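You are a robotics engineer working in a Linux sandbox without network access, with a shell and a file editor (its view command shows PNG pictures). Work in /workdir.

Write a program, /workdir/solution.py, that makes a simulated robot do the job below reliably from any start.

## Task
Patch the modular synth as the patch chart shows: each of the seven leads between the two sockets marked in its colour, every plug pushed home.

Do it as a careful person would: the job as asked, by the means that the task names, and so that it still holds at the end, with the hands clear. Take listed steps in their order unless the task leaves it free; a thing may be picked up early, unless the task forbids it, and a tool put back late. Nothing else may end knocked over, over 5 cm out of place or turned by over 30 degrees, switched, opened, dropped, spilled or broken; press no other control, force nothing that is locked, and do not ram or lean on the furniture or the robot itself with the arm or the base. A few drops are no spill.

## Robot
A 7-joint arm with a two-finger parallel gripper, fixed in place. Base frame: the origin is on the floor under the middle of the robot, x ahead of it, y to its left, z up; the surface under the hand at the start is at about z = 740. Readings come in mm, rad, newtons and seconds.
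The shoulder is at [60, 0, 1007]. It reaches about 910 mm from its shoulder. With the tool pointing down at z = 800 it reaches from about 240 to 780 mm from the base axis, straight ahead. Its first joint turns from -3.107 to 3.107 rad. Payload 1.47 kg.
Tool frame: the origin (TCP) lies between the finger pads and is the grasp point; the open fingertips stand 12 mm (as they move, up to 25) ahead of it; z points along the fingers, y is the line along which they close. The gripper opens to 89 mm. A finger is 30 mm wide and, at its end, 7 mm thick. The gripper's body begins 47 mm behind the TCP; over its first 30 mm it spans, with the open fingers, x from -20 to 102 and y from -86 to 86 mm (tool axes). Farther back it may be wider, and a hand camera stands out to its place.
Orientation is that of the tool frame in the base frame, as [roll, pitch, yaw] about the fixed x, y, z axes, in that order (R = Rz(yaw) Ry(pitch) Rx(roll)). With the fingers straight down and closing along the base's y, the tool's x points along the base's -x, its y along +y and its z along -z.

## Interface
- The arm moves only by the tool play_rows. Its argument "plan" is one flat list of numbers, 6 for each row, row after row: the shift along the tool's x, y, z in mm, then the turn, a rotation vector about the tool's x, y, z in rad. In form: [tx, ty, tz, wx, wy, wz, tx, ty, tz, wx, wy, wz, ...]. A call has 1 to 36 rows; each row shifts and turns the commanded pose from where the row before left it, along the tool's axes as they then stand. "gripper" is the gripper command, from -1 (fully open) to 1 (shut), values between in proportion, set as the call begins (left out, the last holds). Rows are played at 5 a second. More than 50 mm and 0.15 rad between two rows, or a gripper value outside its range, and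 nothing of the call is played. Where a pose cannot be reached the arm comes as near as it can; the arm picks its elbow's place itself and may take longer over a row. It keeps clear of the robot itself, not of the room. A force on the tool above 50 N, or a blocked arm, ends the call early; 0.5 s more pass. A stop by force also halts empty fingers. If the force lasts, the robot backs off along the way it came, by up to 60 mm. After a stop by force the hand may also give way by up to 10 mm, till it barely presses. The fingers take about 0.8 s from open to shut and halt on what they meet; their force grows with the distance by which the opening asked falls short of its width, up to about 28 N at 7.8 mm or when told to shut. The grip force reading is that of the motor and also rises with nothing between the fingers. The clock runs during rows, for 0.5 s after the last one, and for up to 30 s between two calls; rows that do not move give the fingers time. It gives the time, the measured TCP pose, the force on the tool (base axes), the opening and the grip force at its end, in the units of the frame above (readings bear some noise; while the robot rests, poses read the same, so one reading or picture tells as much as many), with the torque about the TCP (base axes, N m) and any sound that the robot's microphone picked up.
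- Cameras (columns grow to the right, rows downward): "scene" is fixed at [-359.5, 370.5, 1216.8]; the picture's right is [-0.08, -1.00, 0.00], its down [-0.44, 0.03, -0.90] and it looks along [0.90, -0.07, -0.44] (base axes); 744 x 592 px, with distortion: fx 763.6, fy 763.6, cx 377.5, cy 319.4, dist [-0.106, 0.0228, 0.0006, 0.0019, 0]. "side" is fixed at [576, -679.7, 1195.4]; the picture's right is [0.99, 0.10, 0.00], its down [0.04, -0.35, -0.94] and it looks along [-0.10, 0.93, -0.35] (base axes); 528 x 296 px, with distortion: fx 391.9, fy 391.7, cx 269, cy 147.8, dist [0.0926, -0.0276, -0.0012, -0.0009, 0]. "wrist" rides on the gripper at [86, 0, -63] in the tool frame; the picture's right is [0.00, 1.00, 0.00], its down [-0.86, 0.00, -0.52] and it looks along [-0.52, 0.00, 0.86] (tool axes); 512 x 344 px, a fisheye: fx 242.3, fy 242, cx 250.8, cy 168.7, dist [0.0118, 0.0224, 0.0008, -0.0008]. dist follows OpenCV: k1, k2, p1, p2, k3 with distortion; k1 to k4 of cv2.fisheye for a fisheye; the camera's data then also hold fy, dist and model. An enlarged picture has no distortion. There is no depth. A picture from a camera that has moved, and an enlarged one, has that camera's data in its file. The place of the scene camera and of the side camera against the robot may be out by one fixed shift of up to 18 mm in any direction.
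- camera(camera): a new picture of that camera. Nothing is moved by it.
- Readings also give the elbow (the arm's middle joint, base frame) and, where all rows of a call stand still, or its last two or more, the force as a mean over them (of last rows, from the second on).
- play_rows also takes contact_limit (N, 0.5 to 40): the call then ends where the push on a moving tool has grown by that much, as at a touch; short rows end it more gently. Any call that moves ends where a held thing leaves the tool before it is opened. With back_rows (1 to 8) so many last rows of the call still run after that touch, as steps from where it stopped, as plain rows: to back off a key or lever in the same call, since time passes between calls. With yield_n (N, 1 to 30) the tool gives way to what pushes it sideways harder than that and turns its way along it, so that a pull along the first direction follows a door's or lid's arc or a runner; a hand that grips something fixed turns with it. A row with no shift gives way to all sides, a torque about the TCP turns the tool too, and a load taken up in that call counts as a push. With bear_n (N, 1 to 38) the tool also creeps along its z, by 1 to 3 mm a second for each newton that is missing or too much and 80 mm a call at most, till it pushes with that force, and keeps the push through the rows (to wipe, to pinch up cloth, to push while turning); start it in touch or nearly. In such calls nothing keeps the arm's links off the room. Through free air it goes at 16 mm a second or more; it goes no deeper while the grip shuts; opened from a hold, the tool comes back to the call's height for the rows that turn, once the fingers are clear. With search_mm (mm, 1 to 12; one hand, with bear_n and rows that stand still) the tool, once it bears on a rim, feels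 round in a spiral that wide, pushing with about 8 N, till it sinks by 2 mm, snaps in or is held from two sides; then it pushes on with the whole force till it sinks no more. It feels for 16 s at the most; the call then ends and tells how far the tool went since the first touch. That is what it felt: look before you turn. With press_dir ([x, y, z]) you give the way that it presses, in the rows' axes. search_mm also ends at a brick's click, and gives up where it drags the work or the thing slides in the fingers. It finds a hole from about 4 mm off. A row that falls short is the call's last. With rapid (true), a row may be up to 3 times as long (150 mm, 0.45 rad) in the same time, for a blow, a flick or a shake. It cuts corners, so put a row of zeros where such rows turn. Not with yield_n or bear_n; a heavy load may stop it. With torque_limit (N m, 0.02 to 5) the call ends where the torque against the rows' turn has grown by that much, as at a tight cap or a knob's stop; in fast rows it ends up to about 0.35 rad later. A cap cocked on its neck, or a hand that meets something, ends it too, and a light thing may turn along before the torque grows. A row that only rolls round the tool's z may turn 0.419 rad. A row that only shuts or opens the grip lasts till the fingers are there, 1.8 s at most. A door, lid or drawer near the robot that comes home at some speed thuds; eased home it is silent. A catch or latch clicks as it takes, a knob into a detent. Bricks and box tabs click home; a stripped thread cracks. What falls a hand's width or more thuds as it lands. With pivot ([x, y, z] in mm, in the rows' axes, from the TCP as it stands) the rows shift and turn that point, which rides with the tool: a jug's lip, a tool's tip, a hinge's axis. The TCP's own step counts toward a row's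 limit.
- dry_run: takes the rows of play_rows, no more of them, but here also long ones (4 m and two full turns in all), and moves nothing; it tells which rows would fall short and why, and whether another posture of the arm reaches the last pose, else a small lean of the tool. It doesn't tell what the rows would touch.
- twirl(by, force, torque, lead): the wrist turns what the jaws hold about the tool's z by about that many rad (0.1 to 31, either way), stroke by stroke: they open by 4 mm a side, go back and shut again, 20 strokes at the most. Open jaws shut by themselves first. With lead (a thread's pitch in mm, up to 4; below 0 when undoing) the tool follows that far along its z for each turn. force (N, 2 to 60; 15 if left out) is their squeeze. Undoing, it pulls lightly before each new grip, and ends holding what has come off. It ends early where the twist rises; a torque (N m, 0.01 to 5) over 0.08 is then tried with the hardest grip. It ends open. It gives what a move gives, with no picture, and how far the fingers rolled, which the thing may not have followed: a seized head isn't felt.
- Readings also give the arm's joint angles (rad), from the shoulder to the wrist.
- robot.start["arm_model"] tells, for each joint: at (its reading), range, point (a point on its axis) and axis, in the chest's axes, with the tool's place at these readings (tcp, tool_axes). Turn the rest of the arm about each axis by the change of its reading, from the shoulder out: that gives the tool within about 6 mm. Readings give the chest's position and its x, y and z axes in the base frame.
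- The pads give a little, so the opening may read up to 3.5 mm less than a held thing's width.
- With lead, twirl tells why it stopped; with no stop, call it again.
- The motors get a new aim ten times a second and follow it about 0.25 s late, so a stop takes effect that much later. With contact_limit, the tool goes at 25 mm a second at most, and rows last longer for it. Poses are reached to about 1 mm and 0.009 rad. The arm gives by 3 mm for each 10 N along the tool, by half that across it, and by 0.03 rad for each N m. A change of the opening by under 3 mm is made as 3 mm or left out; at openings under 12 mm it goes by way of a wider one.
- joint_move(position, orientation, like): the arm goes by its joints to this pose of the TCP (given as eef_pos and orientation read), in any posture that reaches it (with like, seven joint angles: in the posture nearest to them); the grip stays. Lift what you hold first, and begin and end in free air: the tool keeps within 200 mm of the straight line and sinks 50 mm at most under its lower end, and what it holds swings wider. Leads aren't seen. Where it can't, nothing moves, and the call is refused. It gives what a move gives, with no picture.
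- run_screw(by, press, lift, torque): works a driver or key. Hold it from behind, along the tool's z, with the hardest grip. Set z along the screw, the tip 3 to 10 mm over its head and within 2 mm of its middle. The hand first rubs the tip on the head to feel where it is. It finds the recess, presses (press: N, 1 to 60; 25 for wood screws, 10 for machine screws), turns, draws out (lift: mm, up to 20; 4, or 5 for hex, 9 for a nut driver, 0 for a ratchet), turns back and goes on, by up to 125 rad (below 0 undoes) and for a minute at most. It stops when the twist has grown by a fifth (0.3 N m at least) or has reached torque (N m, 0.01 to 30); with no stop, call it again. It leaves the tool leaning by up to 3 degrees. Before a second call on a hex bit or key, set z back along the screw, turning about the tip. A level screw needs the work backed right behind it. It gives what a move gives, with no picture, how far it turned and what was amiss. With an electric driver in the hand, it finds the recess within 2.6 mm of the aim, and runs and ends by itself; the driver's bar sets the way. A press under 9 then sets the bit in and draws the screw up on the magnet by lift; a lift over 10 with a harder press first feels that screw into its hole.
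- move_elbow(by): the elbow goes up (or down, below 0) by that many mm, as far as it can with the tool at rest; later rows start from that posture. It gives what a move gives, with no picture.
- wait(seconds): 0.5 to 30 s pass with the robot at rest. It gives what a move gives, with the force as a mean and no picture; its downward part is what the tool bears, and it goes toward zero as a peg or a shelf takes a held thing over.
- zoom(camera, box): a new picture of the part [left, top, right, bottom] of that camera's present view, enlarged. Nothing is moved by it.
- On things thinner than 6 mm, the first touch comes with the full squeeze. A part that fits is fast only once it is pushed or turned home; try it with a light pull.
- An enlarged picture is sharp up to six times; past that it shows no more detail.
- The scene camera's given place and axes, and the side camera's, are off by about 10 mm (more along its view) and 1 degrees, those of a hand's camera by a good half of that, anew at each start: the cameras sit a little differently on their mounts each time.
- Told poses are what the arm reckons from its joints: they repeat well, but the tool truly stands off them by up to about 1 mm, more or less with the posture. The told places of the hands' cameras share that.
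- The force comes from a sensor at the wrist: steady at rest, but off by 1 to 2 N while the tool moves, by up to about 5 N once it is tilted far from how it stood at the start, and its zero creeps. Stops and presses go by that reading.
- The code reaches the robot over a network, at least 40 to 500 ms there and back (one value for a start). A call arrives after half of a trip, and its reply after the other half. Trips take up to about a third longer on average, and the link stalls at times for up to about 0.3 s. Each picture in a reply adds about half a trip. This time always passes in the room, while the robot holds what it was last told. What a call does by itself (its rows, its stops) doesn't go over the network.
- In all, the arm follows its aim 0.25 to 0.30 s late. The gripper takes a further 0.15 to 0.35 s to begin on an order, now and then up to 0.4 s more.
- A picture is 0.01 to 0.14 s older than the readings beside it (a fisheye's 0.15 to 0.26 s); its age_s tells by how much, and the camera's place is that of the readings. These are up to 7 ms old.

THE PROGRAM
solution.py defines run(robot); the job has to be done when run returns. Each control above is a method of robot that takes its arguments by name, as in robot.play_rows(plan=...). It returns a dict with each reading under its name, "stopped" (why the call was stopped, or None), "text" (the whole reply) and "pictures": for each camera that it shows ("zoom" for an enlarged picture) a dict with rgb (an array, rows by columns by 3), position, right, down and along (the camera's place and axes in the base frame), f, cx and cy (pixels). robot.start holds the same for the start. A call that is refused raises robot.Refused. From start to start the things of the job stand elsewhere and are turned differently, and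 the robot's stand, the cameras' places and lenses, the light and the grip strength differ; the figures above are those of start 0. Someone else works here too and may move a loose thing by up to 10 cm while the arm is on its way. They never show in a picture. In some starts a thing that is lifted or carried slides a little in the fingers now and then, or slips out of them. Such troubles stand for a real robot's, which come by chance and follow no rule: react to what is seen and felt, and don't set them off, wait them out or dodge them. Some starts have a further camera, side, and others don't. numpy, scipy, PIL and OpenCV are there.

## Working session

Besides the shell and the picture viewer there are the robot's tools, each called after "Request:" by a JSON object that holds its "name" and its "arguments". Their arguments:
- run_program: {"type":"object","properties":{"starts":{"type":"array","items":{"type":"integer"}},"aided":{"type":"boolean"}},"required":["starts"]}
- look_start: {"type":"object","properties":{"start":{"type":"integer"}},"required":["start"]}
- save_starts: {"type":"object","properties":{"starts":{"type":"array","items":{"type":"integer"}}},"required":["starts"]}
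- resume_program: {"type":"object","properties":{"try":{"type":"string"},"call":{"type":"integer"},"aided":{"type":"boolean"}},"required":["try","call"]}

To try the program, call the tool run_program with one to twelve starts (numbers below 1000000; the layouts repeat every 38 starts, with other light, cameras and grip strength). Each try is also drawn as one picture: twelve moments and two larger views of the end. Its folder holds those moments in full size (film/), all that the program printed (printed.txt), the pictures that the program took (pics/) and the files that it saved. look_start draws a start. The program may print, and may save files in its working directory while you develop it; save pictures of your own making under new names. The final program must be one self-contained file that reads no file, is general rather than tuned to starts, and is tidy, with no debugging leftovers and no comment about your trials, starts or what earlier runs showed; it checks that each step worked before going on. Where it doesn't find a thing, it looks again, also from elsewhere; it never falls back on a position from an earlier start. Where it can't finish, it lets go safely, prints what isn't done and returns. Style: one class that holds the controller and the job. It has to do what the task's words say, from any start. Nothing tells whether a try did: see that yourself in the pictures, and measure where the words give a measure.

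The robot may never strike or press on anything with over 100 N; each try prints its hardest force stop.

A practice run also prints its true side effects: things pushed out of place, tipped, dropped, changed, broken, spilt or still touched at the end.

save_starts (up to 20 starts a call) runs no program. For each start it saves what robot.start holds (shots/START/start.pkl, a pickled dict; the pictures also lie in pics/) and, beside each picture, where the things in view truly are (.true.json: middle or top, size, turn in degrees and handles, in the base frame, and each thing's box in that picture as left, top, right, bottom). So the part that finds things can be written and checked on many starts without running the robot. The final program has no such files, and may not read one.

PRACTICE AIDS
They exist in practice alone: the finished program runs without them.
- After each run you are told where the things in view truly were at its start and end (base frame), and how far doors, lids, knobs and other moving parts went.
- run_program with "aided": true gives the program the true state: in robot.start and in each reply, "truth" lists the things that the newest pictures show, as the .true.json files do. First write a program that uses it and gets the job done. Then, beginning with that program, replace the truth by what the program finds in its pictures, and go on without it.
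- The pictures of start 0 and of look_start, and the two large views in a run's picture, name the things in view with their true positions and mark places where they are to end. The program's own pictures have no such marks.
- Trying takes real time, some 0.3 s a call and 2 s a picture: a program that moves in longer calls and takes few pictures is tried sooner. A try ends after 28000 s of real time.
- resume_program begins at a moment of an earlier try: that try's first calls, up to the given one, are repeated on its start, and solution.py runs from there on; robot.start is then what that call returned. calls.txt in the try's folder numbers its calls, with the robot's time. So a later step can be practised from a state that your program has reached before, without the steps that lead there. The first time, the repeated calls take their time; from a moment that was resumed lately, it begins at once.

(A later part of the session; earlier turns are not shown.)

```bash
cd /workdir && cat src/00_head.py src/15_arm.py src/60_job.py
```

```text
"""Patch a modular synth as its patch chart shows.

A lying plug is taken by a corner of the finger pads with the hand leaning back over its cord,
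so that it stands upright once the hand has swung a quarter turn.  It is set into its socket,
gripped anew and pushed until it snaps.  Lengths are in mm, angles in rad, forces in N.
"""
from contextlib import suppress
from dataclasses import dataclass, replace
from itertools import permutations, product

import cv2
import numpy as np
from scipy import ndimage, optimize
from scipy.spatial.transform import Rotation

UP = np.array([0.0, 0.0, 1.0])
TABLE = 740.0

# The synth, in its own frame: u along the rows, v toward the knobs, origin amid the sockets.
PANEL_HEIGHT = 53.0
PITCH = 35.0
ROW_V = (-19.5, 19.5)
LIGHT_COLUMNS = (0, 2, 3, 5, 6, 9)
PANEL_V = (-36.8, 91.7)
CASE_U, CASE_V = 188.0, (-43.0, 98.0)
KNOB_V = 72.5
SOCKETS = [(row, column) for row in range(2) for column in range(10)]

# The chart, in its own frame: amid the sockets of its drawing, x to the right, y up along it.
CHART_SCALE, CHART_HEIGHT, CHART_LEAN = 1.114, 152.5, np.radians(30)
CHART_BOX = ((-216, -178, -12), (216, 134, 3))

# Colours of the leads and of what lies behind them, as shares of the light modules' colour.
COLOURS = {"red": (0.9, 0.24, 0.22), "yellow": (1.1, 0.93, 0.22), "purple": (0.63, 0.35, 0.85),
           "blue": (0.25, 0.42, 0.88), "green": (0.27, 0.69, 0.36), "orange": (1.12, 0.6, 0.22),
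           "white": (1.15, 1.14, 1.12)}
WOOD, CHEEK, BLACK = (0.88, 0.72, 0.5), (0.5, 0.31, 0.19), (0.2, 0.2, 0.21)

# A plug, along its axis from the barrel's front shoulder.
PIN_LENGTH, PIN_RADIUS = 14.0, 1.7
BARREL_LENGTH, BARREL_RADIUS, CHAMFER = 24.0, 5.5, 0.6
PLUG_BACK = 36.0
PROFILE = (BARREL_LENGTH, 26.0, PLUG_BACK), (BARREL_RADIUS, 4.05, 2.8)

# How far under the top of a socket's nut a pin's tip meets the panel, and the socket's spring.
RIM_DEPTH, DETENT = 1.8, 8.5

# A lead: how high it is held to hang free, and how far apart its plugs' backs may be once one is in.
HANGING, TETHER = 345.0, 215.0

# Where a lead's second plug may be landed (u from the first one's socket, v), and the hand's turn toward it.
LANDINGS, ASKEW = ((90, -190), (120, -170), (145, -150)), 0.45

# How a hanging lead is let down: share of the way from landing to socket, height, and seconds of rest.
DESCENT = (0, HANGING, 2), (0, 318, 1), (0.35, 285, 0), (0.6, 215, 0)

# How far around a standing plug, and how high over the panel, its cord may loop.
LOOP_RADIUS, LOOP_HEIGHT = 85.0, 160.0

# The hand: the rear corner of the fingertips, and the point of their ends that pushes, in the tool frame.
CORNER, LEDGE = np.array([-15.0, 0.0, 25.5]), np.array([-15.0, 0.0, 16.0])
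CAMERA, CAMERA_TILT, LINK_RADIUS = np.array([86.0, 0.0, -63.0]), -0.54, 52.0
GAP, NARROW, GRIP_DEPTH = 22.0, 18.0, 4.7

# The furthest that the hand leans at a socket, with the wrist still clear of the table.
FLATTEST = np.radians(79.5)

# How far the hand may be turned at a socket, from facing the synth squarely.
SIDES = np.radians(np.arange(-70, 71, 10))

# The turns that are tried, one after another, on a plug whose cord lies across a socket.
TURNS = (1.8, -3.6, 5.4, -7.2)

# The mast on the robot's stand, from the shoulder; the upper arm's least distance from it; how far the elbow folds.
MAST, MAST_ROOM, FOLDED = np.array([-180.0, 150.0, 0.0]), 105.0, 3.08

# Beyond this far to the synth's side, things up to this height may stand; behind it is the wall.
WORK_U, WORK_V, UNKNOWN_HEIGHT = 400.0, 330.0, 170.0


# ---------------------------------------------------------------- the arm's kinematics

@dataclass
class Chain:
    """The joints of the arm; its methods take a stack of postures."""
    at: np.ndarray
    limits: np.ndarray
    points: np.ndarray
    spins: np.ndarray
    tool: Frame

    @classmethod
    def of(cls, start):
        model, chest = start["arm_model"], np.array(start["chest position"])
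        x, _, z = np.array(model["tool_axes"])
        limits = np.array(model["range"], float)
        limits[3, 1] = min(limits[3, 1], FOLDED)
        return cls(np.array(model["at"]), limits, np.array(model["point"]) + chest,
                   unit(model["axis"]), Frame(np.array(model["tcp"]) + chest, axes(z, x)))

    def forward(self, q):
        """Place and orientation of the tool, and a point and the axis of each joint."""
        R, shift = np.tile(np.eye(3), (len(q), 1, 1)), np.zeros((len(q), 3))
        points, spins = [], []
        for point, spin, angle in zip(self.points, self.spins, (q - self.at).T):
            points.append(R @ point + shift)
            spins.append(R @ spin)
            R = R @ Rotation.from_rotvec(angle[:, None] * spin).as_matrix()
            shift = points[-1] - R @ point
        return R @ self.tool.p + shift, R @ self.tool.R, np.stack(points, 1), np.stack(spins, 1)

    def poses(self, q):
        return [Frame(*pose) for pose in zip(*self.forward(q)[:2])] if len(q) else []

    def leeway(self, q):
        """How far each joint is from the nearer of its ends."""
        return np.minimum(q - self.limits[:, 0], self.limits[:, 1] - q)

    def from_mast(self, points, spins):
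        """The upper arm's room to spare from the mast, and its slope with the joints."""
        shoulder, arm = points[:, 1], (points[:, 2] + points[:, 3]) / 2 - points[:, 1]
        share = np.clip(arm @ MAST / (1 + (arm[:, :2] ** 2).sum(1)), 0, 1)[:, None]
        off = (share * arm - MAST) * [1, 1, 0]
        slope = np.cross(spins, (shoulder + share * arm)[:, None] - points) @ unit(off)[..., None]
        return np.linalg.norm(off, axis=1) - MAST_ROOM, slope[..., 0] * (np.arange(7) < 3)

    def strain(self, q, joints=None):
        """How awkward postures are (near a joint's end or the mast, elbow swung out), and its slope and bend."""
        margin = np.array([0.6, 0.4, 0.4, 0.4, 0.6, 0.4, 0.6])
        near = q - np.clip(q, self.limits[:, 0] + margin, self.limits[:, 1] - margin)
        over = q - np.clip(q, self.limits[:, 0] + 0.12, self.limits[:, 1] - 0.12)
        weight = np.array([0, 0.1, 0.15, 0, 0.1, 0, 0])
        room, slope = self.from_mast(*(joints or self.forward(q)[2:]))
        close = np.minimum(room / 20 - 1.5, 0)[:, None]
        slope = slope / 20 * (close < 0)
        bend = 4 * (near != 0) + 200 * (over != 0) + weight
        return ((4 * near ** 2 + 200 * over ** 2 + weight * q ** 2).sum(1) + close[:, 0] ** 2,
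                4 * near + 200 * over + weight * q + close * slope,
                bend[:, None] * np.eye(7) + slope[:, None] * slope[..., None])

    def solve(self, p, R, q, steps=40):
        """Easy postures near q that put the tool at these poses, and whether they do."""
        for step in range(steps + 1):
            at, facing, points, spins = self.forward(q)
            error = np.hstack([(p - at) / 300,
                               Rotation.from_matrix(R @ facing.transpose(0, 2, 1)).as_rotvec()])
            if step == steps:
                return q, (np.linalg.norm(error, axis=1) < 0.004) & (self.leeway(q).min(1) > 0.06)
            J = np.concatenate([np.cross(spins, at[:, None] - points) / 300, spins], 2)
            _, slope, bend = self.strain(q, (points, spins))
            damping = bend + (0.6 if step < steps - 2 else 6.0) * np.eye(7)
            dq = np.linalg.solve(2e4 * J @ J.transpose(0, 2, 1) + damping,
                                 2e4 * J @ error[..., None] - slope[..., None])[..., 0]
            q = q + dq / np.maximum(1, np.abs(dq).max(1, keepdims=True) / 0.4)

    def postures(self, poses, like=None, pull=0.0):
        """The easiest posture for each pose, drawn toward a given one, and its cost (infinite if out of reach)."""
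        p, R = stacked(poses)
        bearing = np.arctan2(p[:, 1], p[:, 0] - self.points[0, 0])
        roll = wrapped(bearing - np.array([stance(r)[2] for r in R]))
        seeds = [] if like is None else [np.tile(like, (len(p), 1))]
        for last in (roll, roll - 2 * np.pi * np.sign(roll)):
            seeds.append(np.tile([0.0, 0.3, 0.0, 2.0, 0.0, 1.0, 0.0], (len(p), 1)))
            seeds[-1][:, 0], seeds[-1][:, 6] = bearing, np.clip(last, -2.8, 2.8)
            level = R[:, 2, 0] > 0.85
            seeds[-1][level, 1:] = [0.9, 0.0, 2.3, 0.0, -1.2, 0.0]
        q, reached = self.solve(np.vstack([p] * len(seeds)), np.vstack([R] * len(seeds)), np.vstack(seeds))
        cost = self.strain(q)[0] + (0 if like is None else pull * np.linalg.norm(q - like, axis=1))
        cost = np.where(reached, cost, np.inf).reshape(len(seeds), -1)
        return q.reshape(len(seeds), -1, 7)[cost.argmin(0), np.arange(len(p))], cost.min(0)

    def trace(self, q, paths):
        """Tracks of postures, beginning with q, that follow paths of as many poses each; and whether they do."""
        tracks, follows = [q], True
        for poses in zip(*paths):
            q, reached = self.solve(*stacked(poses), q, 8)
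            follows = follows & reached & (np.abs(q - tracks[-1]).max(1) < 0.7)
            tracks.append(q)
        return np.stack(tracks, 1), follows

    def sweep(self, first, last, height, radius):
        """Postures from one to another, with the tool this high over its lower end.

        It goes straight, or, given a radius, round the base and at least so far from it.
        """
        ends = self.forward(np.array([first, last]))[0]
        radii = np.hypot(ends[:, 0], ends[:, 1])
        tops = np.column_stack([ends[:, :2] * np.maximum(1, radius / radii)[:, None],
                                np.maximum(ends[:, 2], ends[:, 2].min() + height)])
        corners = np.vstack([ends[0], tops, ends[1]])
        lengths = np.linalg.norm(np.diff(corners, axis=0), axis=1) + [1, 1 + 150 * np.abs(last - first).max(), 1]

        def between(*values):
            return np.interp(np.linspace(0, lengths.sum(), 49), np.r_[0, np.cumsum(lengths)], values)

        p = np.column_stack([between(*values) for values in corners.T])
        if radius:
            p[:, :2] = unit(p[:, :2]) * between(*np.hypot(corners[:, 0], corners[:, 1]))[:, None]
        q = first + np.outer(between(0, 0, 1, 1), last - first)
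        for _ in range(10):
            at, _, points, spins = self.forward(q)
            J = np.cross(spins, at[:, None] - points)
            free = J * np.clip((self.leeway(q) - 0.08) / 0.2, 0.05, 1)[..., None]
            dq = (free @ np.linalg.solve(J.transpose(0, 2, 1) @ free + 3000 * np.eye(3), (p - at)[..., None]))[..., 0]
            q = q + dq / np.maximum(1, np.abs(dq).max(1, keepdims=True) / 0.3)
            q = np.clip(q, self.limits[:, 0] + 0.08, self.limits[:, 1] - 0.08)
        return np.vstack([first, q[1:-1], last])


# ---------------------------------------------------------------- the controller and the job

class Failed(Exception):
    """A step did not work."""


class NoWay(Failed):
    """A move was not begun, for want of reach or room."""


class Patcher:
    """Moves the arm, keeps what is known of the scene, and does the job."""

    def __init__(self, robot):
        self.robot = robot
        self.chain = Chain.of(robot.start)
        self.bias = np.zeros(3)
        self.held = None
        self.grip = None
        self.heard = ""
        self.note(robot.start)
        self.wrist = View.of(robot.start["pictures"]["wrist"])
        self.eye = Frame(self.tool.into(self.wrist.frame.p), self.tool.R.T @ self.wrist.frame.R)
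        self.mount = np.zeros(6)
        self.room = None
        self.sightings = []
        self.grey = None
        self.patch = {}
        self.hints = {colour: [] for colour in COLOURS}
        self.litter = Litter()
        self.seated = set()
        self.random = np.random.default_rng(0)
        self.doubt = 0.0
        self.missed = []
        self.firsts = {}
        self.draws = 0
        self.barred = []
        self.turns = {colour: list(TURNS) for colour in COLOURS}

    # ------------------------------------------------------------ moving

    def note(self, reply):
        """Take over the readings of a reply; fails if a held plug is gone."""
        self.reply = reply
        self.tool = Frame(reply["eef_pos"] + self.bias,
                          Rotation.from_euler("xyz", reply["orientation"]).as_matrix())
        self.joints = np.array(reply["joint angles"], float)
        self.force = np.array(reply["wrist_force"], float)
        self.opening = reply["gripper_width"]
        self.heard += reply.get("heard", "")
        if self.held and self.opening < 2:
            raise Failed("the plug slipped out of the fingers")

    @property
    def here(self):
        """The middle of the hand, between its fingers and its camera."""
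        return self.tool.out(CAMERA / 2)

    def play(self, rows, opening=None, **options):
        """Play rows; returns why they were stopped, if they were."""
        if opening is not None and abs(opening - self.opening) > 1.5:
            options["gripper"] = float(np.clip(1 - opening / 44.5, -1, 1))
        for first in range(0, len(rows), 36):
            self.note(self.robot.play_rows(plan=np.ravel(rows[first:first + 36]).tolist(), **options))
            if self.reply["stopped"]:
                return self.reply["stopped"]
        return None

    def follow(self, poses, still=0, **options):
        """Go through poses, and by feel if the hand comes close to something on the way."""
        gaps = self.room.clearance([self.tool] + poses, self.opening, near=self.here)
        if gaps.min() < min(2, gaps[0] - 3):
            options.setdefault("contact_limit", 15)
        return self.play(rows_along(self.tool, poses) + [np.zeros(6)] * still, **options)

    def shift(self, by, **options):
        return self.follow(glide(self.tool, self.tool.shifted(by)), **options)

    def nudge(self, goal, tolerance):
        """Correct the tool's pose until it is within a tolerance of a goal close by."""
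        for _ in range(3):
            if self.follow(glide(self.tool, goal), 2):
                raise Failed(self.reply["stopped"])
            off = np.linalg.norm(self.tool.out(CORNER) - goal.out(CORNER))
            if off < tolerance:
                break
        if off > tolerance + 3 or np.linalg.norm(turn_between(self.tool.R, goal.R)) > 0.05:
            raise Failed("the arm fell short of its pose")

    def feel(self, way, length, limit=3.0, step=1.0):
        """Go straight on in small steps; returns whether something was touched."""
        count = max(1, int(np.ceil(length / step)))
        return bool(self.play([np.r_[way @ self.tool.R * length / count, 0, 0, 0]] * count, contact_limit=limit))

    def spare(self, postures, opening, near=None):
        """The room to spare for hand and links in each of these postures."""
        places, facings, points, spins = self.chain.forward(postures)
        return np.minimum(self.room.clearance([Frame(*pose) for pose in zip(places, facings)], opening,
                                              link_spheres(points, places), near),
                          self.chain.from_mast(points, spins)[0] + 18)

    def stops_along(self, track, opening, near, needs):
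        """Few places on a track between which the joints can go straight, or None if it isn't clear.

        `needs` is the room wanted from solid things and from loops of cord; near the ends, less will do.
        """
        def gaps(postures):
            return np.column_stack([self.spare(postures, opening, near),
                                    self.room.from_loops(self.chain.poses(postures))])

        places, ends, stops = self.chain.forward(track)[0], gaps(track[[0, -1]]) - [3, 15], [0]
        if ends[1, 0] < min(needs[0], 0) - 3:
            return None
        while stops[-1] < len(track) - 1:
            for k in range(len(track) - 1, stops[-1], -3):
                line = np.linspace(track[stops[-1]], track[k], k - stops[-1] + 1)
                at = self.chain.forward(line)[0]
                off = np.linalg.norm(at[:, None] - places, axis=-1)
                if off.min(1).max() > (25 if self.held else 80) or at[:, 2].min() < at[[0, -1], 2].min() - 25:
                    continue
                if (gaps(line) >= np.minimum((ends + 0.12 * off[:, [0, -1], None]).min(1), needs)).all():
                    stops.append(k)
                    break
            else:
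                return None
        return stops[1:]

    def first_passable(self, routes):
        """The number of the first route (of as many poses each) along which the hand can go straight, or None."""
        paths = [[pose for leg in zip([self.tool] + route, route) for pose in glide(*leg, 10)] for route in routes]
        tracks, follows = self.chain.trace(np.tile(self.joints, (len(paths), 1)), paths)
        for k in np.flatnonzero(follows):
            spare = self.spare(tracks[k], self.opening, self.here)
            if spare.min() > min(2, spare[0] - 1) and self.chain.strain(tracks[k])[0][3:].max() < 4:
                return k
        return None

    def drag(self, route, limit):
        """Take what is held along a route by feel, and back some way if its cord pulls this hard."""
        for pose in route:
            before = self.tool
            if self.follow(glide(before, pose), contact_limit=limit):
                self.follow(glide(self.tool, before)[:3], contact_limit=limit)
                raise Failed("the lead is caught")

    def hop(self, pose, posture):
        """Go by the joints to a pose; returns whether the robot found a way."""
        try:
            self.note(self.robot.joint_move(position=(pose.p - self.bias).tolist(), like=posture.tolist(),
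                                            orientation=Rotation.from_matrix(pose.R).as_euler("xyz").tolist()))
        except self.robot.Refused:
            return False
        if self.reply["stopped"]:
            raise Failed(self.reply["stopped"])
        return True

    def go_along(self, track, stops, goal):
        """Hop from stop to stop, in shorter hops where the robot finds no way; returns whether it got there."""
        poses, at = self.chain.poses(track[:-1]) + [goal], 0
        while stops:
            if not self.hop(poses[stops[0]], track[stops[0]]):
                if stops[0] - at > 3:
                    stops = [(at + stops[0]) // 2] + stops
                    continue
                if not self.held or np.abs(track[at:stops[0] + 1, 5]).min() < 0.5:
                    return False
                if self.follow(glide(self.tool, poses[stops[0]]), 2):
                    raise Failed(self.reply["stopped"])
                if alike(self.tool, poses[stops[0]]) < 0.9:
                    return False
            at, *stops = stops
        return True

    def tracks_to(self, goal, tethered, like):
        """Tracks from here to a pose, the likeliest first."""
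        like, pull = (self.joints, 0.4 if tethered else 0.08) if like is None else (like, 1.0)
        last, cost = self.chain.postures([goal], like, pull)
        if np.isfinite(cost[0]):
            heights, radii = ((0, 50, 100), (0, 1)) if tethered else ((0, 70, 150, 260), (0, 1, 470))
            for height, radius in product(heights, radii):
                yield self.chain.sweep(self.joints, last[0], height, radius)
                if height == radius == 0:
                    tracks, follows = self.chain.trace(self.joints[None], [glide(self.tool, goal, 24)])
                    if follows[0] and self.chain.strain(tracks[0, -1:])[0] < cost + 0.5:
                        yield tracks[0]

    def travel(self, goal, opening=None, near=None, tethered=False, like=None):
        """Go through free air to a pose, in an easy posture or in one like a given one."""
        width, tried = max(self.opening, opening or 0), []
        for needs in ((18, 0), (8, 0), (8, -np.inf), (0, -np.inf)):
            for k, track in enumerate(self.tracks_to(goal, tethered, like)):
                stops = None if k in tried else self.stops_along(track, width, near, needs)
                if stops and self.go_along(track, stops, goal):
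                    if opening is not None and abs(opening - self.opening) > 1.5:
                        self.play([np.zeros(6)] * 4, opening)
                    return
                if stops:
                    tried.append(k)
                    break
        raise NoWay("there is no clear way")

    # ------------------------------------------------------------ looking

    def eye_pose(self, target, distance, R, slant=0.3):
        """The pose with this orientation whose camera sees the target, past the fingertips."""
        return Frame(target - R @ (self.eye.p + distance * np.array([-np.sin(slant), 0, np.cos(slant)])), R)

    def picture(self, target, radius):
        """An enlarged picture of what lies around a target; the tool's reading is tied to the camera's."""
        told = Frame(self.tool.out(self.eye.p), self.tool.R @ self.eye.R)
        camera = mounted(replace(self.wrist, frame=told), self.mount)
        size = np.array(camera.rgb.shape[1::-1])
        middle = np.clip(camera.project(target), 20, size - 20)
        half = max(22.0, camera.focal[0] * np.arctan2(radius, np.linalg.norm(target - camera.frame.p)))
        reach = np.minimum([half, 0.7 * half], np.minimum(middle, size - middle))
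        box = np.round(np.r_[middle - reach, middle + reach]).astype(int).tolist()
        view = View.of(self.robot.zoom(camera="wrist", box=box)["pictures"]["zoom"])
        R = view.frame.R @ self.eye.R.T
        self.tool = Frame(view.frame.p - R @ self.eye.p, R)
        self.bias = self.tool.p - self.reply["eef_pos"]
        view = mounted(view, self.mount)
        if self.grey is not None:
            view.likes = likenesses(view, self.grey)
        return view

    def view_from(self, pose, target, radius, opening=None):
        self.travel(pose, opening, near=target)
        self.play([np.zeros(6)])
        return self.picture(target, radius)

    def look_at(self, target, distance, radius, unlike=(), opening=None, slant=0.0):
        """Look down on a place, at least so far aslant, from an easy pose unlike those of some earlier views."""
        outward = np.cross(-UP, unit(target * [1, 1, 0]))[:2]
        poses = [self.eye_pose(target, distance, from_stance(np.r_[outward * lean, camera]))
                 for camera in stance(self.tool.R)[2] + np.radians(np.arange(0, 360, 30))
                 for lean in (-0.2, 0.0, 0.25, 0.5)]
        postures, cost = self.chain.postures(poses)
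        cost[self.spare(postures, max(self.opening, opening or 0), target) < 20] = np.inf
        cost += np.maximum(0, -self.room.from_loops(poses)) / 20
        for k, pose in enumerate(poses):
            eye = pose.out(self.eye.p)
            sight = unit(eye - target)
            cost[k] += (0.15 * np.abs(postures[k] - self.joints).max() + 2 * (1 - sight[2])
                        + 3 * self.room.hides(eye, target + UP * 8)
                        + sum(3 * max(0, 1 - np.linalg.norm(sight - unit(view.frame.p - target)) / 0.45)
                              for view in unlike) + (np.inf if sight[2] > np.cos(slant) else 0))
        for k in np.argsort(cost)[:4]:
            if np.isfinite(cost[k]):
                try:
                    view = self.view_from(poses[k], target, radius, opening)
                except Failed:
                    continue
                self.litter.note(view, self.grey, self.room.synth)
                return view
        raise Failed("no pose to look from")

    # ------------------------------------------------------------ learning the scene

    def front_pose(self, target, distance, side, lean, slant):
        """A pose that sees the target from in front of the synth, turned so far to the side."""
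        camera = bearing_of(-self.room.synth.R[:, 1]) + np.radians(side)
        return self.eye_pose(target, distance, leaning(camera, np.radians(lean)), slant)

    def sight_synth(self, view, reach):
        """Add the sockets in a view to the sightings, and fit synth and camera to all of these."""
        guess, fit = synth_near(view, self.room.synth, reach)
        found = max((find_sockets(view, guess.shifted(share * (guess.p - view.frame.p)), 10)
                     for share in (0, -0.025, 0.025, -0.05, 0.05)), key=len)
        if len(found) < 6 or (not self.sightings and (len(found) < 12 or fit < 0.48)):
            return False
        sightings = self.sightings + [(unmounted(view, self.mount), found)]
        synth, mount, misfit = fit_synth(sightings, self.room.synth if self.sightings else guess)
        if misfit > 0.12:
            return False
        self.sightings, self.room.synth, self.mount = sightings, synth, mount
        return True

    def find_synth(self):
        """Find the synth in the pictures at hand, then by looking around, and fit it coarsely."""
        pictures = self.robot.start["pictures"]
        views = [View.of(pictures[name]) for name in ("scene", "wrist")]
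        for bearing in (None, 0.0, 0.8, -0.8):
            if bearing is not None:
                self.travel(Frame(450 * heading(bearing) + UP * (TABLE + 380), leaning(bearing + 1.5, 0)))
                views = [View.of(self.robot.camera(camera=name)["pictures"][name]) for name in ("scene", "wrist")]
            for guess in synth_candidates(views, 2):
                self.room = Room(guess, chart_frame(guess, 0, 215, 0), self.chain.points[0])
                try:
                    view = self.view_from(self.front_pose(guess.p, 340, 60, -5, 0.3), guess.p, 240)
                except Failed:
                    continue
                self.sightings = []
                if self.sight_synth(view, 60):
                    self.grey = light_grey(view, self.room.synth)
                    return
        raise Failed("the synth was not found")

    def check_synth(self, unlike=()):
        """Look whether the synth has been shifted, and keep up with it; returns the view."""
        synth, bare = self.room.synth, set(SOCKETS) - set(self.room.plugs)
        view = self.look_at(synth.p, 300, 220, unlike)
        for guess in (synth, synth_near(view, synth, 110)[0]):
            found = find_sockets(view, guess, 10, bare)
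            if len(found) >= 3:
                places = np.array([socket_place(socket) for socket in found])
                moved, misfit = laid_over(places, view.at_height(list(found.values()), synth.p[2]), guess)
                if misfit < (0.7 if len(found) > 3 else 0.4):
                    if np.linalg.norm(moved.out(places) - synth.out(places), axis=1).max() > 2:
                        self.room.synth = moved
                    break
        return view

    def read_patch(self):
        """Find the chart and read which two sockets each colour joins."""
        self.room.chart = chart_frame(self.room.synth, 0, 215, 0)
        for side, distance in ((15, 420), (0, 400), (-20, 380), (25, 380)):
            target = self.room.chart.p
            try:
                view = self.view_from(self.front_pose(target, distance, side, -42, 0.42), target, 310)
            except Failed:
                continue
            chart, fit = find_chart(view, self.room.synth)
            if fit > 0.55:
                self.room.chart = chart
                marked = read_chart(view, chart)
                if fit > 0.75 and len(marked) == len(COLOURS) and all(len(pair) == 2 for pair in marked.values()):
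                    return marked
        raise Failed("the chart could not be read")

    def calibrate(self):
        """Look at the sockets from above and from poses like those of the work, to learn how the camera sits."""
        for u, distance, side, lean in ((40, 230, 90, 25), (-40, 230, -90, 25), (-90, 170, -30, -30),
                                        (0, 190, 25, -35), (90, 170, 35, -30)):
            target = self.room.synth.out([u, 0, 0])
            with suppress(NoWay):
                view = self.view_from(self.front_pose(target, distance, side, lean, 0.42), target, 0.62 * distance)
                self.sight_synth(view, 30 if len(self.sightings) < 3 else 8)
        if len(self.sightings) < 4 or not {0, 9} <= {column for _, found in self.sightings for _, column in found}:
            raise Failed("the sockets could not be measured")
```

```bash
cd /workdir && cat src/30_plugs.py src/20_synth.py
```

```text
# ---------------------------------------------------------------- seeing plugs

@dataclass
class Plug:
    """The middle of a barrel's front shoulder, and the way its pin points."""
    p: np.ndarray
    a: np.ndarray

    def behind(self, length):
        return self.p - np.multiply.outer(length, self.a)

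    @property
    def middle(self):
        return self.behind(BARREL_LENGTH / 2)

    @property
    def tip(self):
        return self.behind(-PIN_LENGTH)

    @property
    def back(self):
        return self.behind(PLUG_BACK)

    @property
    def bottom(self):
        """The height of its lowest point, on the barrel or at the pin's tip."""
        barrel = self.behind([CHAMFER, BARREL_LENGTH])[:, 2].min() - BARREL_RADIUS * np.hypot(*self.a[:2])
        return min(barrel, self.behind(PIN_RADIUS - PIN_LENGTH)[2] - PIN_RADIUS)

    @property
    def on_table(self):
        """Whether it rests on the table, level or tipped a little by its cord."""
        return bool(abs(self.bottom - TABLE) < 3 and -0.3 < self.a[2] < 0.17)

    def out_of(self, frame):
        return Plug(frame.out(self.p), frame.R @ self.a)

    def into(self, frame):
        return Plug(frame.into(self.p), self.a @ frame.R)


def tint(rgb):
    """Shares of red and blue in a colour, and, counting less, its brightness."""
    rgb = np.asarray(rgb, np.float32)
    total = rgb.sum(-1)
    return np.stack([rgb[..., 0] / total, rgb[..., 2] / total, 0.09 * np.log(total)], -1)


def likenesses(view, grey):
    """For each lead and pixel, 1 if it has the lead's colour, and 0 if another explains it better."""
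    seen = tint((cv2.GaussianBlur(view.rgb.astype(np.float32), (0, 0), 0.7) + 2) / grey) - tint(WOOD)
    square = np.einsum("ijk,ijk->ij", seen, seen)
    shares, distances = [], []
    for way in tint([*COLOURS.values(), CHEEK, BLACK]) - tint(WOOD):
        shares.append(seen @ way / (way @ way))
        nearest = np.clip(shares[-1], 0.55, 1.25)
        distances.append(np.sqrt(np.abs(square + (way @ way) * nearest * (nearest - 2 * shares[-1]))))
    likes = {}
    for k, colour in enumerate(COLOURS):
        margin = np.min(distances[:k] + distances[k + 1:], 0) - distances[k]
        likes[colour] = np.clip(2.5 * shares[k] - 0.7, 0, 1) * np.clip(0.6 + margin / 0.03, 0, 1)
    return likes


def plug_scores(view, colour, places, ways):
    """How much the view looks like a plug (up to 1) with its shoulder at each place."""
    side = unit(np.cross(ways, places - view.frame.p))
    score = 1.0
    for coloured, weight, along, across in (
            (True, 0.7, (2, 7, 12, 17, 22), (-3.5,)), (True, 0.7, (2, 7, 12, 17, 22), (3.5,)),
            (True, 0.6, (27, 31, 35, 40), (0,)), (False, 0.8, (2, 9, 16, 23), (-8, 8)),
            (False, 0.6, (33, 40), (-5, 5)), (False, 0.8, (-3.5, -8), (-3.2, 3.2))):
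        s, w = (ticks.reshape(-1, 1) for ticks in np.meshgrid(along, across))
        values, valid = view.sample(places[:, None] - s * ways[:, None] + w * side[:, None], view.likes[colour])
        score = score * (1 - weight * np.where(valid, 1 - values if coloured else values, 0.5).mean(1))
    return score


def thick_spots(view, colour, count):
    """Pixels at which the colour lies as thick as on a barrel."""
    like = view.likes[colour]
    middle = view.rays(np.array(like.shape[::-1]) / 2)
    scale = view.focal[0] * max(-middle[2], 0.3) / (view.frame.p[2] - TABLE)
    spots = cv2.GaussianBlur(like, (0, 0), 3.5 * scale) - 0.8 * cv2.GaussianBlur(like, (0, 0), 10 * scale)
    rows, columns = np.nonzero((spots == ndimage.maximum_filter(spots, int(14 * scale) | 1)) & (spots > 0.22))
    return np.column_stack([columns, rows])[np.argsort(-spots[rows, columns])[:count]]


def way_of(bearing, pitch):
    return np.stack([np.cos(bearing) * np.cos(pitch), np.sin(bearing) * np.cos(pitch), np.sin(pitch)], -1)


def guess_plugs(views, colour, heights, pitches, count=10):
    """Plugs seen in the first view, as (score in all views, plug), best first.

    Their barrels' middles are sought at these heights, and their pins at these pitches.
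    """
    grid = np.stack(np.meshgrid(heights, np.radians(np.arange(0, 360, 15)), pitches, [-5, 0, 5], [0]), -1)
    spread = np.array([3.0 * (len(heights) > 1), 0.12, 0.15 * (len(pitches) > 1), 2.5, 1.5])
    random, eye, found = np.random.default_rng(0), views[0].frame.p, []
    for ray in views[0].rays(thick_spots(views[0], colour, count)):
        trials = grid.reshape(-1, 5)
        for shrink in (1, 0.7, 0.4, 0.25, 0):
            height, bearing, pitch, ahead, aside = trials.T
            ways = way_of(bearing, pitch)
            places = (eye + np.outer((height - eye[2]) / min(ray[2], -0.1), ray)
                      + (BARREL_LENGTH / 2 + ahead[:, None]) * ways
                      + aside[:, None] * way_of(bearing + np.pi / 2, 0 * pitch))
            scores = np.prod([plug_scores(view, colour, places, ways) for view in views], 0)
            best = np.argsort(-scores)[:5]
            trials = np.repeat(trials[best], 60, 0) + random.normal(size=(300, 5)) * spread * shrink
        found.append((scores[best[0]] ** (1 / len(views)), Plug(places[best[0]], ways[best[0]])))
    kept = []
    for score, plug in sorted(found, key=lambda pair: -pair[0]):
        if all(np.linalg.norm(np.cross(plug.middle - other.middle, unit(other.middle - view.frame.p))) > 8
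               for (_, other), view in product(kept, views)):
            kept.append((score, plug))
    return kept


def outline(plug, eye):
    """Points on a plug's outline as seen from the eye, and points 1 mm outside."""
    sight = unit(plug.p - eye)
    side = unit(np.cross(plug.a, sight))
    facing, beyond = plug.a @ sight, np.cross(side, plug.a)
    along = np.r_[np.linspace(2, 22, 9), 24.5, 25.0, 29, 32, 34.5]
    radii, further = (np.interp(s, *PROFILE)[:, None] for s in (along, along + 0.1))
    taper = (further - radii) / 0.1
    rolled = np.clip(-taper * facing / np.sqrt(1.001 - facing ** 2), -0.8, 0.8)
    points, normals = [], []
    for sign in (1, -1):
        spokes = rolled * beyond + sign * np.sqrt(1 - rolled ** 2) * side
        points.append(plug.behind(along) + radii * spokes)
        normals.append(unit(spokes + taper * plug.a))
    angles = np.radians(np.outer([1, -1], np.linspace(6 if facing > 0 else 30, 60, 5))).reshape(-1, 1)
    spokes = -np.sign(facing) * np.cos(angles) * beyond + np.sin(angles) * side
    normals.append(unit(np.cos(angles) * np.cross(sight, side) + np.sin(angles) * side * abs(facing)))
    wide = (normals[-1] * (spokes - plug.a)).sum(1, keepdims=True) > 0
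    points.append(plug.p + (BARREL_RADIUS - CHAMFER) * spokes + wide * CHAMFER * (spokes - plug.a))
    points = np.vstack(points)
    return points, points + np.vstack(normals)


def edge_offsets(view, colour, plug, reach):
    """How far outside its outline's points a plug's edge is seen (mm), and where one is seen."""
    points, outside = outline(plug, view.frame.p)
    pixel = np.linalg.norm(plug.p - view.frame.p) / view.focal[0]
    step = pixel / 2
    gap = int(max(5, 0.5 / step))
    offsets = np.arange(-int(reach / step) - gap, int(reach / step) + gap + 1) * step
    lines = points[:, None] + offsets[:, None] * (outside - points)[:, None]
    rgb, valid = view.sample(lines, cv2.GaussianBlur(view.rgb.astype(np.float32), (0, 0), 1.0))
    own = view.sample(lines, view.likes[colour])[0]
    slope = np.linalg.norm(np.gradient(rgb, axis=1), axis=-1)[:, gap:-gap]
    strength = slope * own[:, :-2 * gap] * (1 - 0.7 * own[:, 2 * gap:])
    offsets = offsets[gap:-gap]
    peak = offsets[(strength / (1 + (offsets / reach) ** 2)).argmax(1)]
    weights = slope ** 3 * (np.abs(offsets - peak[:, None]) < 2.2 * pixel) + 1e-9
    return weights @ offsets / weights.sum(1), valid.all(1) & (strength.max(1) > 0.4)


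def fit_plug(views, colour, plug, prior=None, reaches=(3.0, 1.5, 0.9)):
    """The plug whose outline fits the views, and the share of its outline that is seen to fit.

    `prior` gives further errors of a plug, in spreads, from what else is known of it.
    """
    guess = plug
    tilt = axes(plug.a, np.cross(plug.a, views[0].frame.p - plug.p))

    def plug_of(x):
        a = unit(tilt @ [0.1 * x[3], 0.1 * x[4], 1.0])
        return Plug(guess.middle + 3 * x[:3] + a * BARREL_LENGTH / 2, a)

    def in_views(x):
        plug = plug_of(x)
        shifts = np.vstack([np.zeros(3), 0.7 * x[5:].reshape(-1, 3)])
        return [Plug(plug.p + shift, plug.a) for shift in shifts]

    def misfits(x, edges):
        parts = []
        for view, plug, (pixels, normals, seen) in zip(views, in_views(x), edges):
            at = view.project(outline(plug, view.frame.p)[0])
            parts.append((((at - pixels) * normals).sum(1))[seen])
        return np.concatenate(parts)

    x = np.zeros(2 + 3 * len(views))
    for reach in reaches:
        edges = []
        for view, plug in zip(views, in_views(x)):
            offsets, seen = edge_offsets(view, colour, plug, reach)
            at, outside = (view.project(points) for points in outline(plug, view.frame.p))
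            scale = np.linalg.norm(outside - at, axis=1, keepdims=True) + 1e-9
            spread = np.hypot(0.35, scale * 0.06 * reach)
            edges.append((at + offsets[:, None] * (outside - at), (outside - at) / scale / spread, seen))
        x = optimize.least_squares(
            lambda x: np.r_[softened(misfits(x, edges)), x * np.where(np.arange(len(x)) < 5, 0.4, 1.0),
                            prior(plug_of(x)) if prior else []], x, max_nfev=12).x
    return plug_of(x), (np.abs(misfits(x, edges)) < 2.5).sum() / sum(len(edge[2]) for edge in edges)


def fit_rims(view, plug, spreads):
    """A held plug, seen from behind, by its three rims; and how plainly these show (from about 0.5 on, well).

    `spreads` tell how well its place along its axis, its place across it and its pitch were known.
    """
    side = unit(np.cross(plug.a, view.frame.p - plug.p))
    near = np.cross(side, plug.a)
    shifts, asides = np.arange(-8, 8.01, 0.08), np.arange(-1.5, 1.51, 0.15)
    image = cv2.GaussianBlur(np.sqrt(view.rgb.astype(np.float32) + 4), (0, 0), 1.3)
    stations, profiles, places = np.array([CHAMFER, BARREL_LENGTH, PLUG_BACK]), [], []
    for along, radius, arc in zip(stations, np.interp(stations, *PROFILE), (0.9, 0.9, 1.5)):
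        angles = np.linspace(-arc, arc, 17)[:, None]
        spokes = np.cos(angles) * near + np.sin(angles) * side
        middles = plug.behind(along) + shifts[:, None, None] * near + asides[:, None] * side
        inner, outer = (view.sample(middles.reshape(-1, 1, 3) + (radius + step) * spokes, image)[0]
                        for step in (-0.15, 0.15))
        contrast = np.linalg.norm(outer - inner, axis=-1).reshape(len(shifts), len(asides), -1)
        strength = np.log1p(contrast / 0.2).mean(-1)
        profiles.append(strength.max(1) - np.median(strength))
        places.append(middles[np.arange(len(shifts)), strength.argmax(1)])
    front, back = np.indices((len(shifts),) * 2)
    rear = np.round(front + (back - front) * (stations[1] - stations[0]) / (stations[2] - stations[0])).astype(int)
    pitch = (shifts[back] - shifts[front]) / PLUG_BACK
    rear_profile = ndimage.maximum_filter1d(profiles[1], 3)
    plain = np.cbrt(np.maximum(0.03, [profiles[0][front], rear_profile[rear], profiles[2][back]]).prod(0))
    best = (plain / (1 + (pitch / 0.3) ** 2 + (shifts[rear] / 7) ** 2)).argmax()
    picks = front.flat[best], rear.flat[best], back.flat[best]
    seen = [view.project(places[k][pick - 1 + profiles[k][max(pick - 1, 0):pick + 2].argmax()])
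            for k, pick in enumerate(picks)]
    scale = np.linalg.norm(plug.p - view.frame.p) / view.focal[0]

    def plug_of(x):
        a = unit(plug.a + x[2] * spreads[2] * near + x[4] * 0.02 * side)
        shift = x[0] * spreads[0] * plug.a + x[1] * spreads[1] * near + x[3] * 0.3 * side
        return Plug(plug.behind(17) + shift + 17 * a, a)

    x = optimize.least_squares(lambda x: np.r_[
        ((view.project(plug_of(x).behind(stations)) - seen) * scale / [0.3, 0.08]).ravel(), x], np.zeros(5)).x
    return plug_of(x), plain.flat[best]


def resting(known):
    """The prior of a plug that rests on the table, pitched about as known but hardly with its pin up."""
    return lambda plug: [(plug.bottom - TABLE) / 0.4, (plug.a[2] - min(known.a[2], 0)) / 0.1, max(plug.a[2], 0) / 0.02]


def near_to(known, eye, depth_spread, angle_spread):
    """The prior of a plug whose distance from the eye and whose direction are about known."""
    return lambda plug: np.r_[(plug.behind(20) - known.behind(20)) @ unit(known.p - eye) / depth_spread,
                              (plug.a - known.a) / angle_spread]


def standing_height(view, colour, place):
    """How far over a socket's place its plug's shoulder is, as seen from aslant; nan if it is not seen well."""
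    toward = axes(UP, view.frame.p - place)
    plug, share = fit_plug([view], colour, Plug(place + 3 * UP, -UP),
                           lambda plug: np.r_[((plug.p - place) @ toward)[:2] / [0.1, 1.0], (plug.a + UP) / 0.004])
    return plug.p[2] - place[2] if share > 0.7 else np.nan


def cord_points(views, colour):
    """Points of a lead's cord on which three views agree, and the way that it runs at each."""
    thin = [cv2.morphologyEx(view.likes[colour], cv2.MORPH_TOPHAT, np.ones((25, 25))) for view in views]
    pixels = np.argwhere(cv2.erode(thin[0], np.ones((3, 3))) > 0.5)[:, ::-1]
    if len(pixels) < 20:
        return np.zeros((0, 3)), np.zeros((0, 3))
    rays, eye = views[0].rays(pixels[::len(pixels) // 700 + 1]), views[0].frame.p
    heights = TABLE + np.arange(2, 190, 1.5)
    lines = eye + rays[:, None] * ((heights - eye[2]) / np.minimum(rays[:, 2:], -0.1))[..., None]
    agreement = np.prod([np.multiply(*view.sample(lines, cv2.GaussianBlur(image, (0, 0), 1.5)))
                         for view, image in zip(views[1:], thin[1:])], 0)
    points = lines[np.arange(len(lines)), agreement.argmax(1)][agreement.max(1) > 0.35]
    middles, ways = [], []
    for point in points[::3]:
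        near = points[np.linalg.norm(points - point, axis=1) < 12]
        if len(near) >= 8:
            _, spreads, directions = np.linalg.svd(near - near.mean(0))
            if spreads[0] > 2.5 * spreads[1]:
                middles.append(near.mean(0))
                ways.append(directions[0])
    return np.reshape(middles, (-1, 3)), np.reshape(ways, (-1, 3))


# ---------------------------------------------------------------- finding the synth

def shade(view):
    """+1 where the picture is light grey, -1 where it is black, 0 where it is coloured."""
    rgb = cv2.GaussianBlur(view.rgb.astype(np.float32), (0, 0), 0.8) + 4
    light = rgb.mean(-1)
    level = np.percentile(light, 90)
    pale = np.clip((rgb.min(-1) / rgb.max(-1) - 0.5) / 0.2, 0, 1)
    return (np.clip((light / level - 0.45) / 0.3, 0, 1) * pale
            - np.clip((0.5 - light / level) / 0.2, 0, 1)).astype(np.float32)


def stripes(u, v, v_range):
    """The modules' pattern of light (+1) and black (-1), 0 off the panel."""
    column = np.floor(u / PITCH + 5)
    inside = (column >= 0) & (column < 10) & (v > v_range[0]) & (v < v_range[1])
    return np.where(np.isin(column, LIGHT_COLUMNS), 0.8, -1.2) * inside


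def stripe_scores(view, cell, xs, ys, yaws):
    """How well the panel's stripes fit the view, by yaw and place in the plane of the panel."""
    values, valid = view.sample(plane_grid(upright(0, 0, TABLE + PANEL_HEIGHT, 0), xs, ys), shade(view))
    seen = values * valid
    seen -= cv2.GaussianBlur(seen, (0, 0), 50 / cell)
    dx, dy = np.meshgrid(*[np.arange(-int(205 / cell), int(205 / cell) + 1) * cell] * 2)
    scores = []
    for c, s in zip(np.cos(yaws), np.sin(yaws)):
        pattern = stripes(c * dx + s * dy, c * dy - s * dx, PANEL_V).astype(np.float32)
        scores.append(cv2.filter2D(seen, -1, pattern / np.abs(pattern).sum(), borderType=cv2.BORDER_CONSTANT))
    return np.array(scores)


def synth_candidates(views, count=3):
    """Likely frames of the synth within reach and facing the robot, best first."""
    cell, yaws = 5.0, np.radians(np.arange(-180, 180, 3))
    xs, ys = np.arange(-300, 1000, cell), np.arange(-1000, 1000, cell)
    total = 0
    for view in views:
        scores = stripe_scores(view, cell, xs, ys, yaws)
        total = total + 0.3 * scores + ndimage.maximum_filter(scores, (3, 7, 7))
    x, y = np.meshgrid(xs, ys)
    facing = np.cos(yaws)[:, None, None] * y - np.sin(yaws)[:, None, None] * x
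    total[(facing < 200) | (np.hypot(x, y) > 820)] = -9
    found = []
    for _ in range(count):
        k, row, column = np.unravel_index(total.argmax(), total.shape)
        found.append(upright(xs[column], ys[row], TABLE + PANEL_HEIGHT, yaws[k]))
        total[:, np.hypot(x - xs[column], y - ys[row]) < 80] = -9
    return found


def synth_near(view, guess, reach):
    """The frame within reach of a guess at which the stripes fit this view best, and the fit."""
    cell = 2.0
    yaws = np.arctan2(guess.R[1, 0], guess.R[0, 0]) + np.radians(np.arange(-6, 6.1, 0.75)) * reach / 30
    span = np.arange(-210 - reach, 211 + reach, cell)
    scores = stripe_scores(view, cell, guess.p[0] + span, guess.p[1] + span, yaws)
    scores[:, np.hypot(*np.meshgrid(span, span)) > reach] = -9
    k, row, column = np.unravel_index(scores.argmax(), scores.shape)
    return upright(guess.p[0] + span[column], guess.p[1] + span[row], guess.p[2], yaws[k]), scores.max()


def socket_middle(view, grey, place, radius):
    """The middle of the bare socket near a place, about which it looks the same after half a turn."""
    cell = 0.25
    span = np.arange(-21, 22) * cell
    window = np.hypot(*np.meshgrid(span, span)) < radius
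    for _ in range(6):
        patch, valid = view.sample(plane_grid(place, span, span), grey)
        patch = cv2.GaussianBlur(patch, (0, 0), 1.2)
        dv, du = np.gradient(patch + patch[::-1, ::-1], cell)
        odd = (patch - patch[::-1, ::-1])[window]
        step = np.linalg.lstsq(np.column_stack([du[window], dv[window]]), -odd, rcond=None)[0]
        place = Frame(place.out(np.r_[np.clip(step, -0.4, 0.4), 0]), place.R)
    if valid.all() and odd.std() < 0.45 * patch[window].std() and np.abs(step).max() < 0.05:
        return place.p
    return None


def find_sockets(view, synth, reach, sockets=SOCKETS, radius=5.2):
    """Pixels of the bare sockets that are seen, all shifted alike by up to reach from where expected."""
    cell, slack = 0.5, 1.0 + 0.12 * reach
    span = np.arange(-reach - 6, reach + 6.01, cell)
    r = np.hypot(*np.meshgrid(*[np.arange(-8, 9) * cell] * 2))
    hole, nut = r < 1.6, (r > 2.4) & (r < 3.6)
    kernel = (nut / nut.sum() - hole / hole.sum()).astype(np.float32)
    grey = np.sqrt(view.rgb.astype(np.float32).mean(-1))
    responses = {}
    for socket in sockets:
        patch, valid = view.sample(plane_grid(Frame(synth.out(socket_place(socket)), synth.R), span, span), grey)
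        responses[socket] = np.clip(cv2.filter2D(patch, -1, kernel), 0, None) * valid
    u, v = np.meshgrid(span, span)
    votes = sum(cv2.GaussianBlur(np.minimum(response, 2), (0, 0), 0.6 * slack / cell)
                for response in responses.values())
    best = (votes * (np.hypot(u, v) <= reach)).argmax()
    nearby = np.hypot(u - u.flat[best], v - v.flat[best]) <= slack
    found = {}
    for socket, response in responses.items():
        k = (response * nearby).argmax()
        if response.flat[k] * nearby.flat[k] > 0.7:
            guess = Frame(synth.out(socket_place(socket) + [u.flat[k], v.flat[k], 0]), synth.R)
            middle = socket_middle(view, grey, guess, radius)
            if middle is not None:
                found[socket] = view.project(middle)
    return found


def plainly_bare(view, synth, patch):
    """The sockets of a patch that are seen right in their places, with nothing of their lead's colour over them."""
    found, bare = find_sockets(view, synth, 3), set()
    for colour, sockets in patch.items():
        for socket in set(sockets) & set(found):
            place = synth.out(socket_place(socket))
            barrel = view.sample(place + np.linspace(4, BARREL_LENGTH, 6)[None, :, None] * UP, view.likes[colour])[0]
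            if np.linalg.norm(view.at_height(found[socket], place[2]) - place) < 2 and (
                    colour == "white" or barrel.mean() < 0.3):
                bare.add(socket)
    return bare


def lies_across(views, colour, place):
    """Whether all views show a lead's cord at the same spot, low over a socket's place."""
    x, y, z = np.meshgrid(np.arange(-4, 4.1), np.arange(-4, 4.1), np.arange(0, 12.1))
    points = place + np.stack([x, y, z], -1)[np.hypot(x, y) <= 4][None]
    return np.min([np.multiply(*view.sample(points, view.likes[colour])) for view in views], 0).max() > 0.6


def laid_over(places, seen, guess):
    """The upright frame near a guess that puts places where they were seen, and its misfit."""
    def frame_of(x):
        return upright(*(guess.p + [x[0], x[1], 0]), bearing_of(guess.R[:, 0]) + x[2] / 100)

    x = optimize.least_squares(lambda x: np.r_[(frame_of(x).out(places) - seen).ravel(), 0.1 * x[2]],
                               np.zeros(3), loss="soft_l1", f_scale=0.5).x
    return frame_of(x), np.median(np.linalg.norm(frame_of(x).out(places) - seen, axis=1))


def find_edge(view, synth):
    """A frame on the table's front edge, with its y axis pointing inward."""
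    rgb = view.rgb.astype(np.float32)
    warmth, vs = np.clip(rgb[..., 0] - rgb[..., 2], 0, None), np.arange(-400, -129, 3.0)
    step = np.repeat([-1.0, 1.0], 10)
    found = []
    for yaw in bearing_of(synth.R[:, 0]) + np.radians(np.arange(-16, 16.1, 1)):
        frame = upright(*synth.p[:2], TABLE, yaw)
        values, valid = view.sample(plane_grid(frame, np.arange(-220, 221, 10.0), vs), warmth)
        rise = ndimage.correlate1d(values, step, axis=0) * ndimage.minimum_filter1d(valid, len(step), axis=0)
        found.append((rise.mean(1).max(), frame.shifted(frame.R[:, 1] * vs[rise.mean(1).argmax()])))
    return max(found, key=lambda pair: pair[0])[1]


def mounted(view, mount):
    """The view with its camera's told place corrected by the error of its mount."""
    told = view.frame
    return replace(view, frame=Frame(told.out(mount[:3]), told.R @ turn(mount[3:])))


def unmounted(view, mount):
    R = view.frame.R @ turn(-mount[3:])
    return replace(view, frame=Frame(view.frame.p - R @ mount[:3], R))


def fit_synth(sightings, synth):
    """Synth frame, error of the camera's mount and misfit (mm) from (view, socket pixels) pairs."""
    start = np.r_[synth.p[:2], TABLE + PANEL_HEIGHT, bearing_of(synth.R[:, 0])]
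    synth_spread = np.array([30, 30, 1.0, 0.1])
    mount_spread = np.array([5, 5, 5, 0.008, 0.008, 0.008])
    posture_spread = np.array([0.4, 0.4, 0.4, 0.001, 0.001, 0.001])
    data = [(view, np.array([socket_place(s) for s in found]), np.array(list(found.values())))
            for view, found in sightings]

    def misfits(x):
        frame = upright(*(start + x[:4] * synth_spread))
        parts = []
        for k, (view, places, pixels) in enumerate(data):
            seen = mounted(view, x[4:10] * mount_spread + x[10 + 6 * k:16 + 6 * k] * posture_spread)
            points = frame.out(places)
            scale = seen.frame.into(points)[:, 2:] / seen.focal
            parts.append(((seen.project(points) - pixels) * scale).ravel())
        return np.concatenate(parts)

    x = optimize.least_squares(lambda x: np.r_[softened(misfits(x) / 0.08), x],
                               np.zeros(10 + 6 * len(data)), max_nfev=60).x
    return upright(*(start + x[:4] * synth_spread)), x[4:10] * mount_spread, np.median(np.abs(misfits(x)))
```

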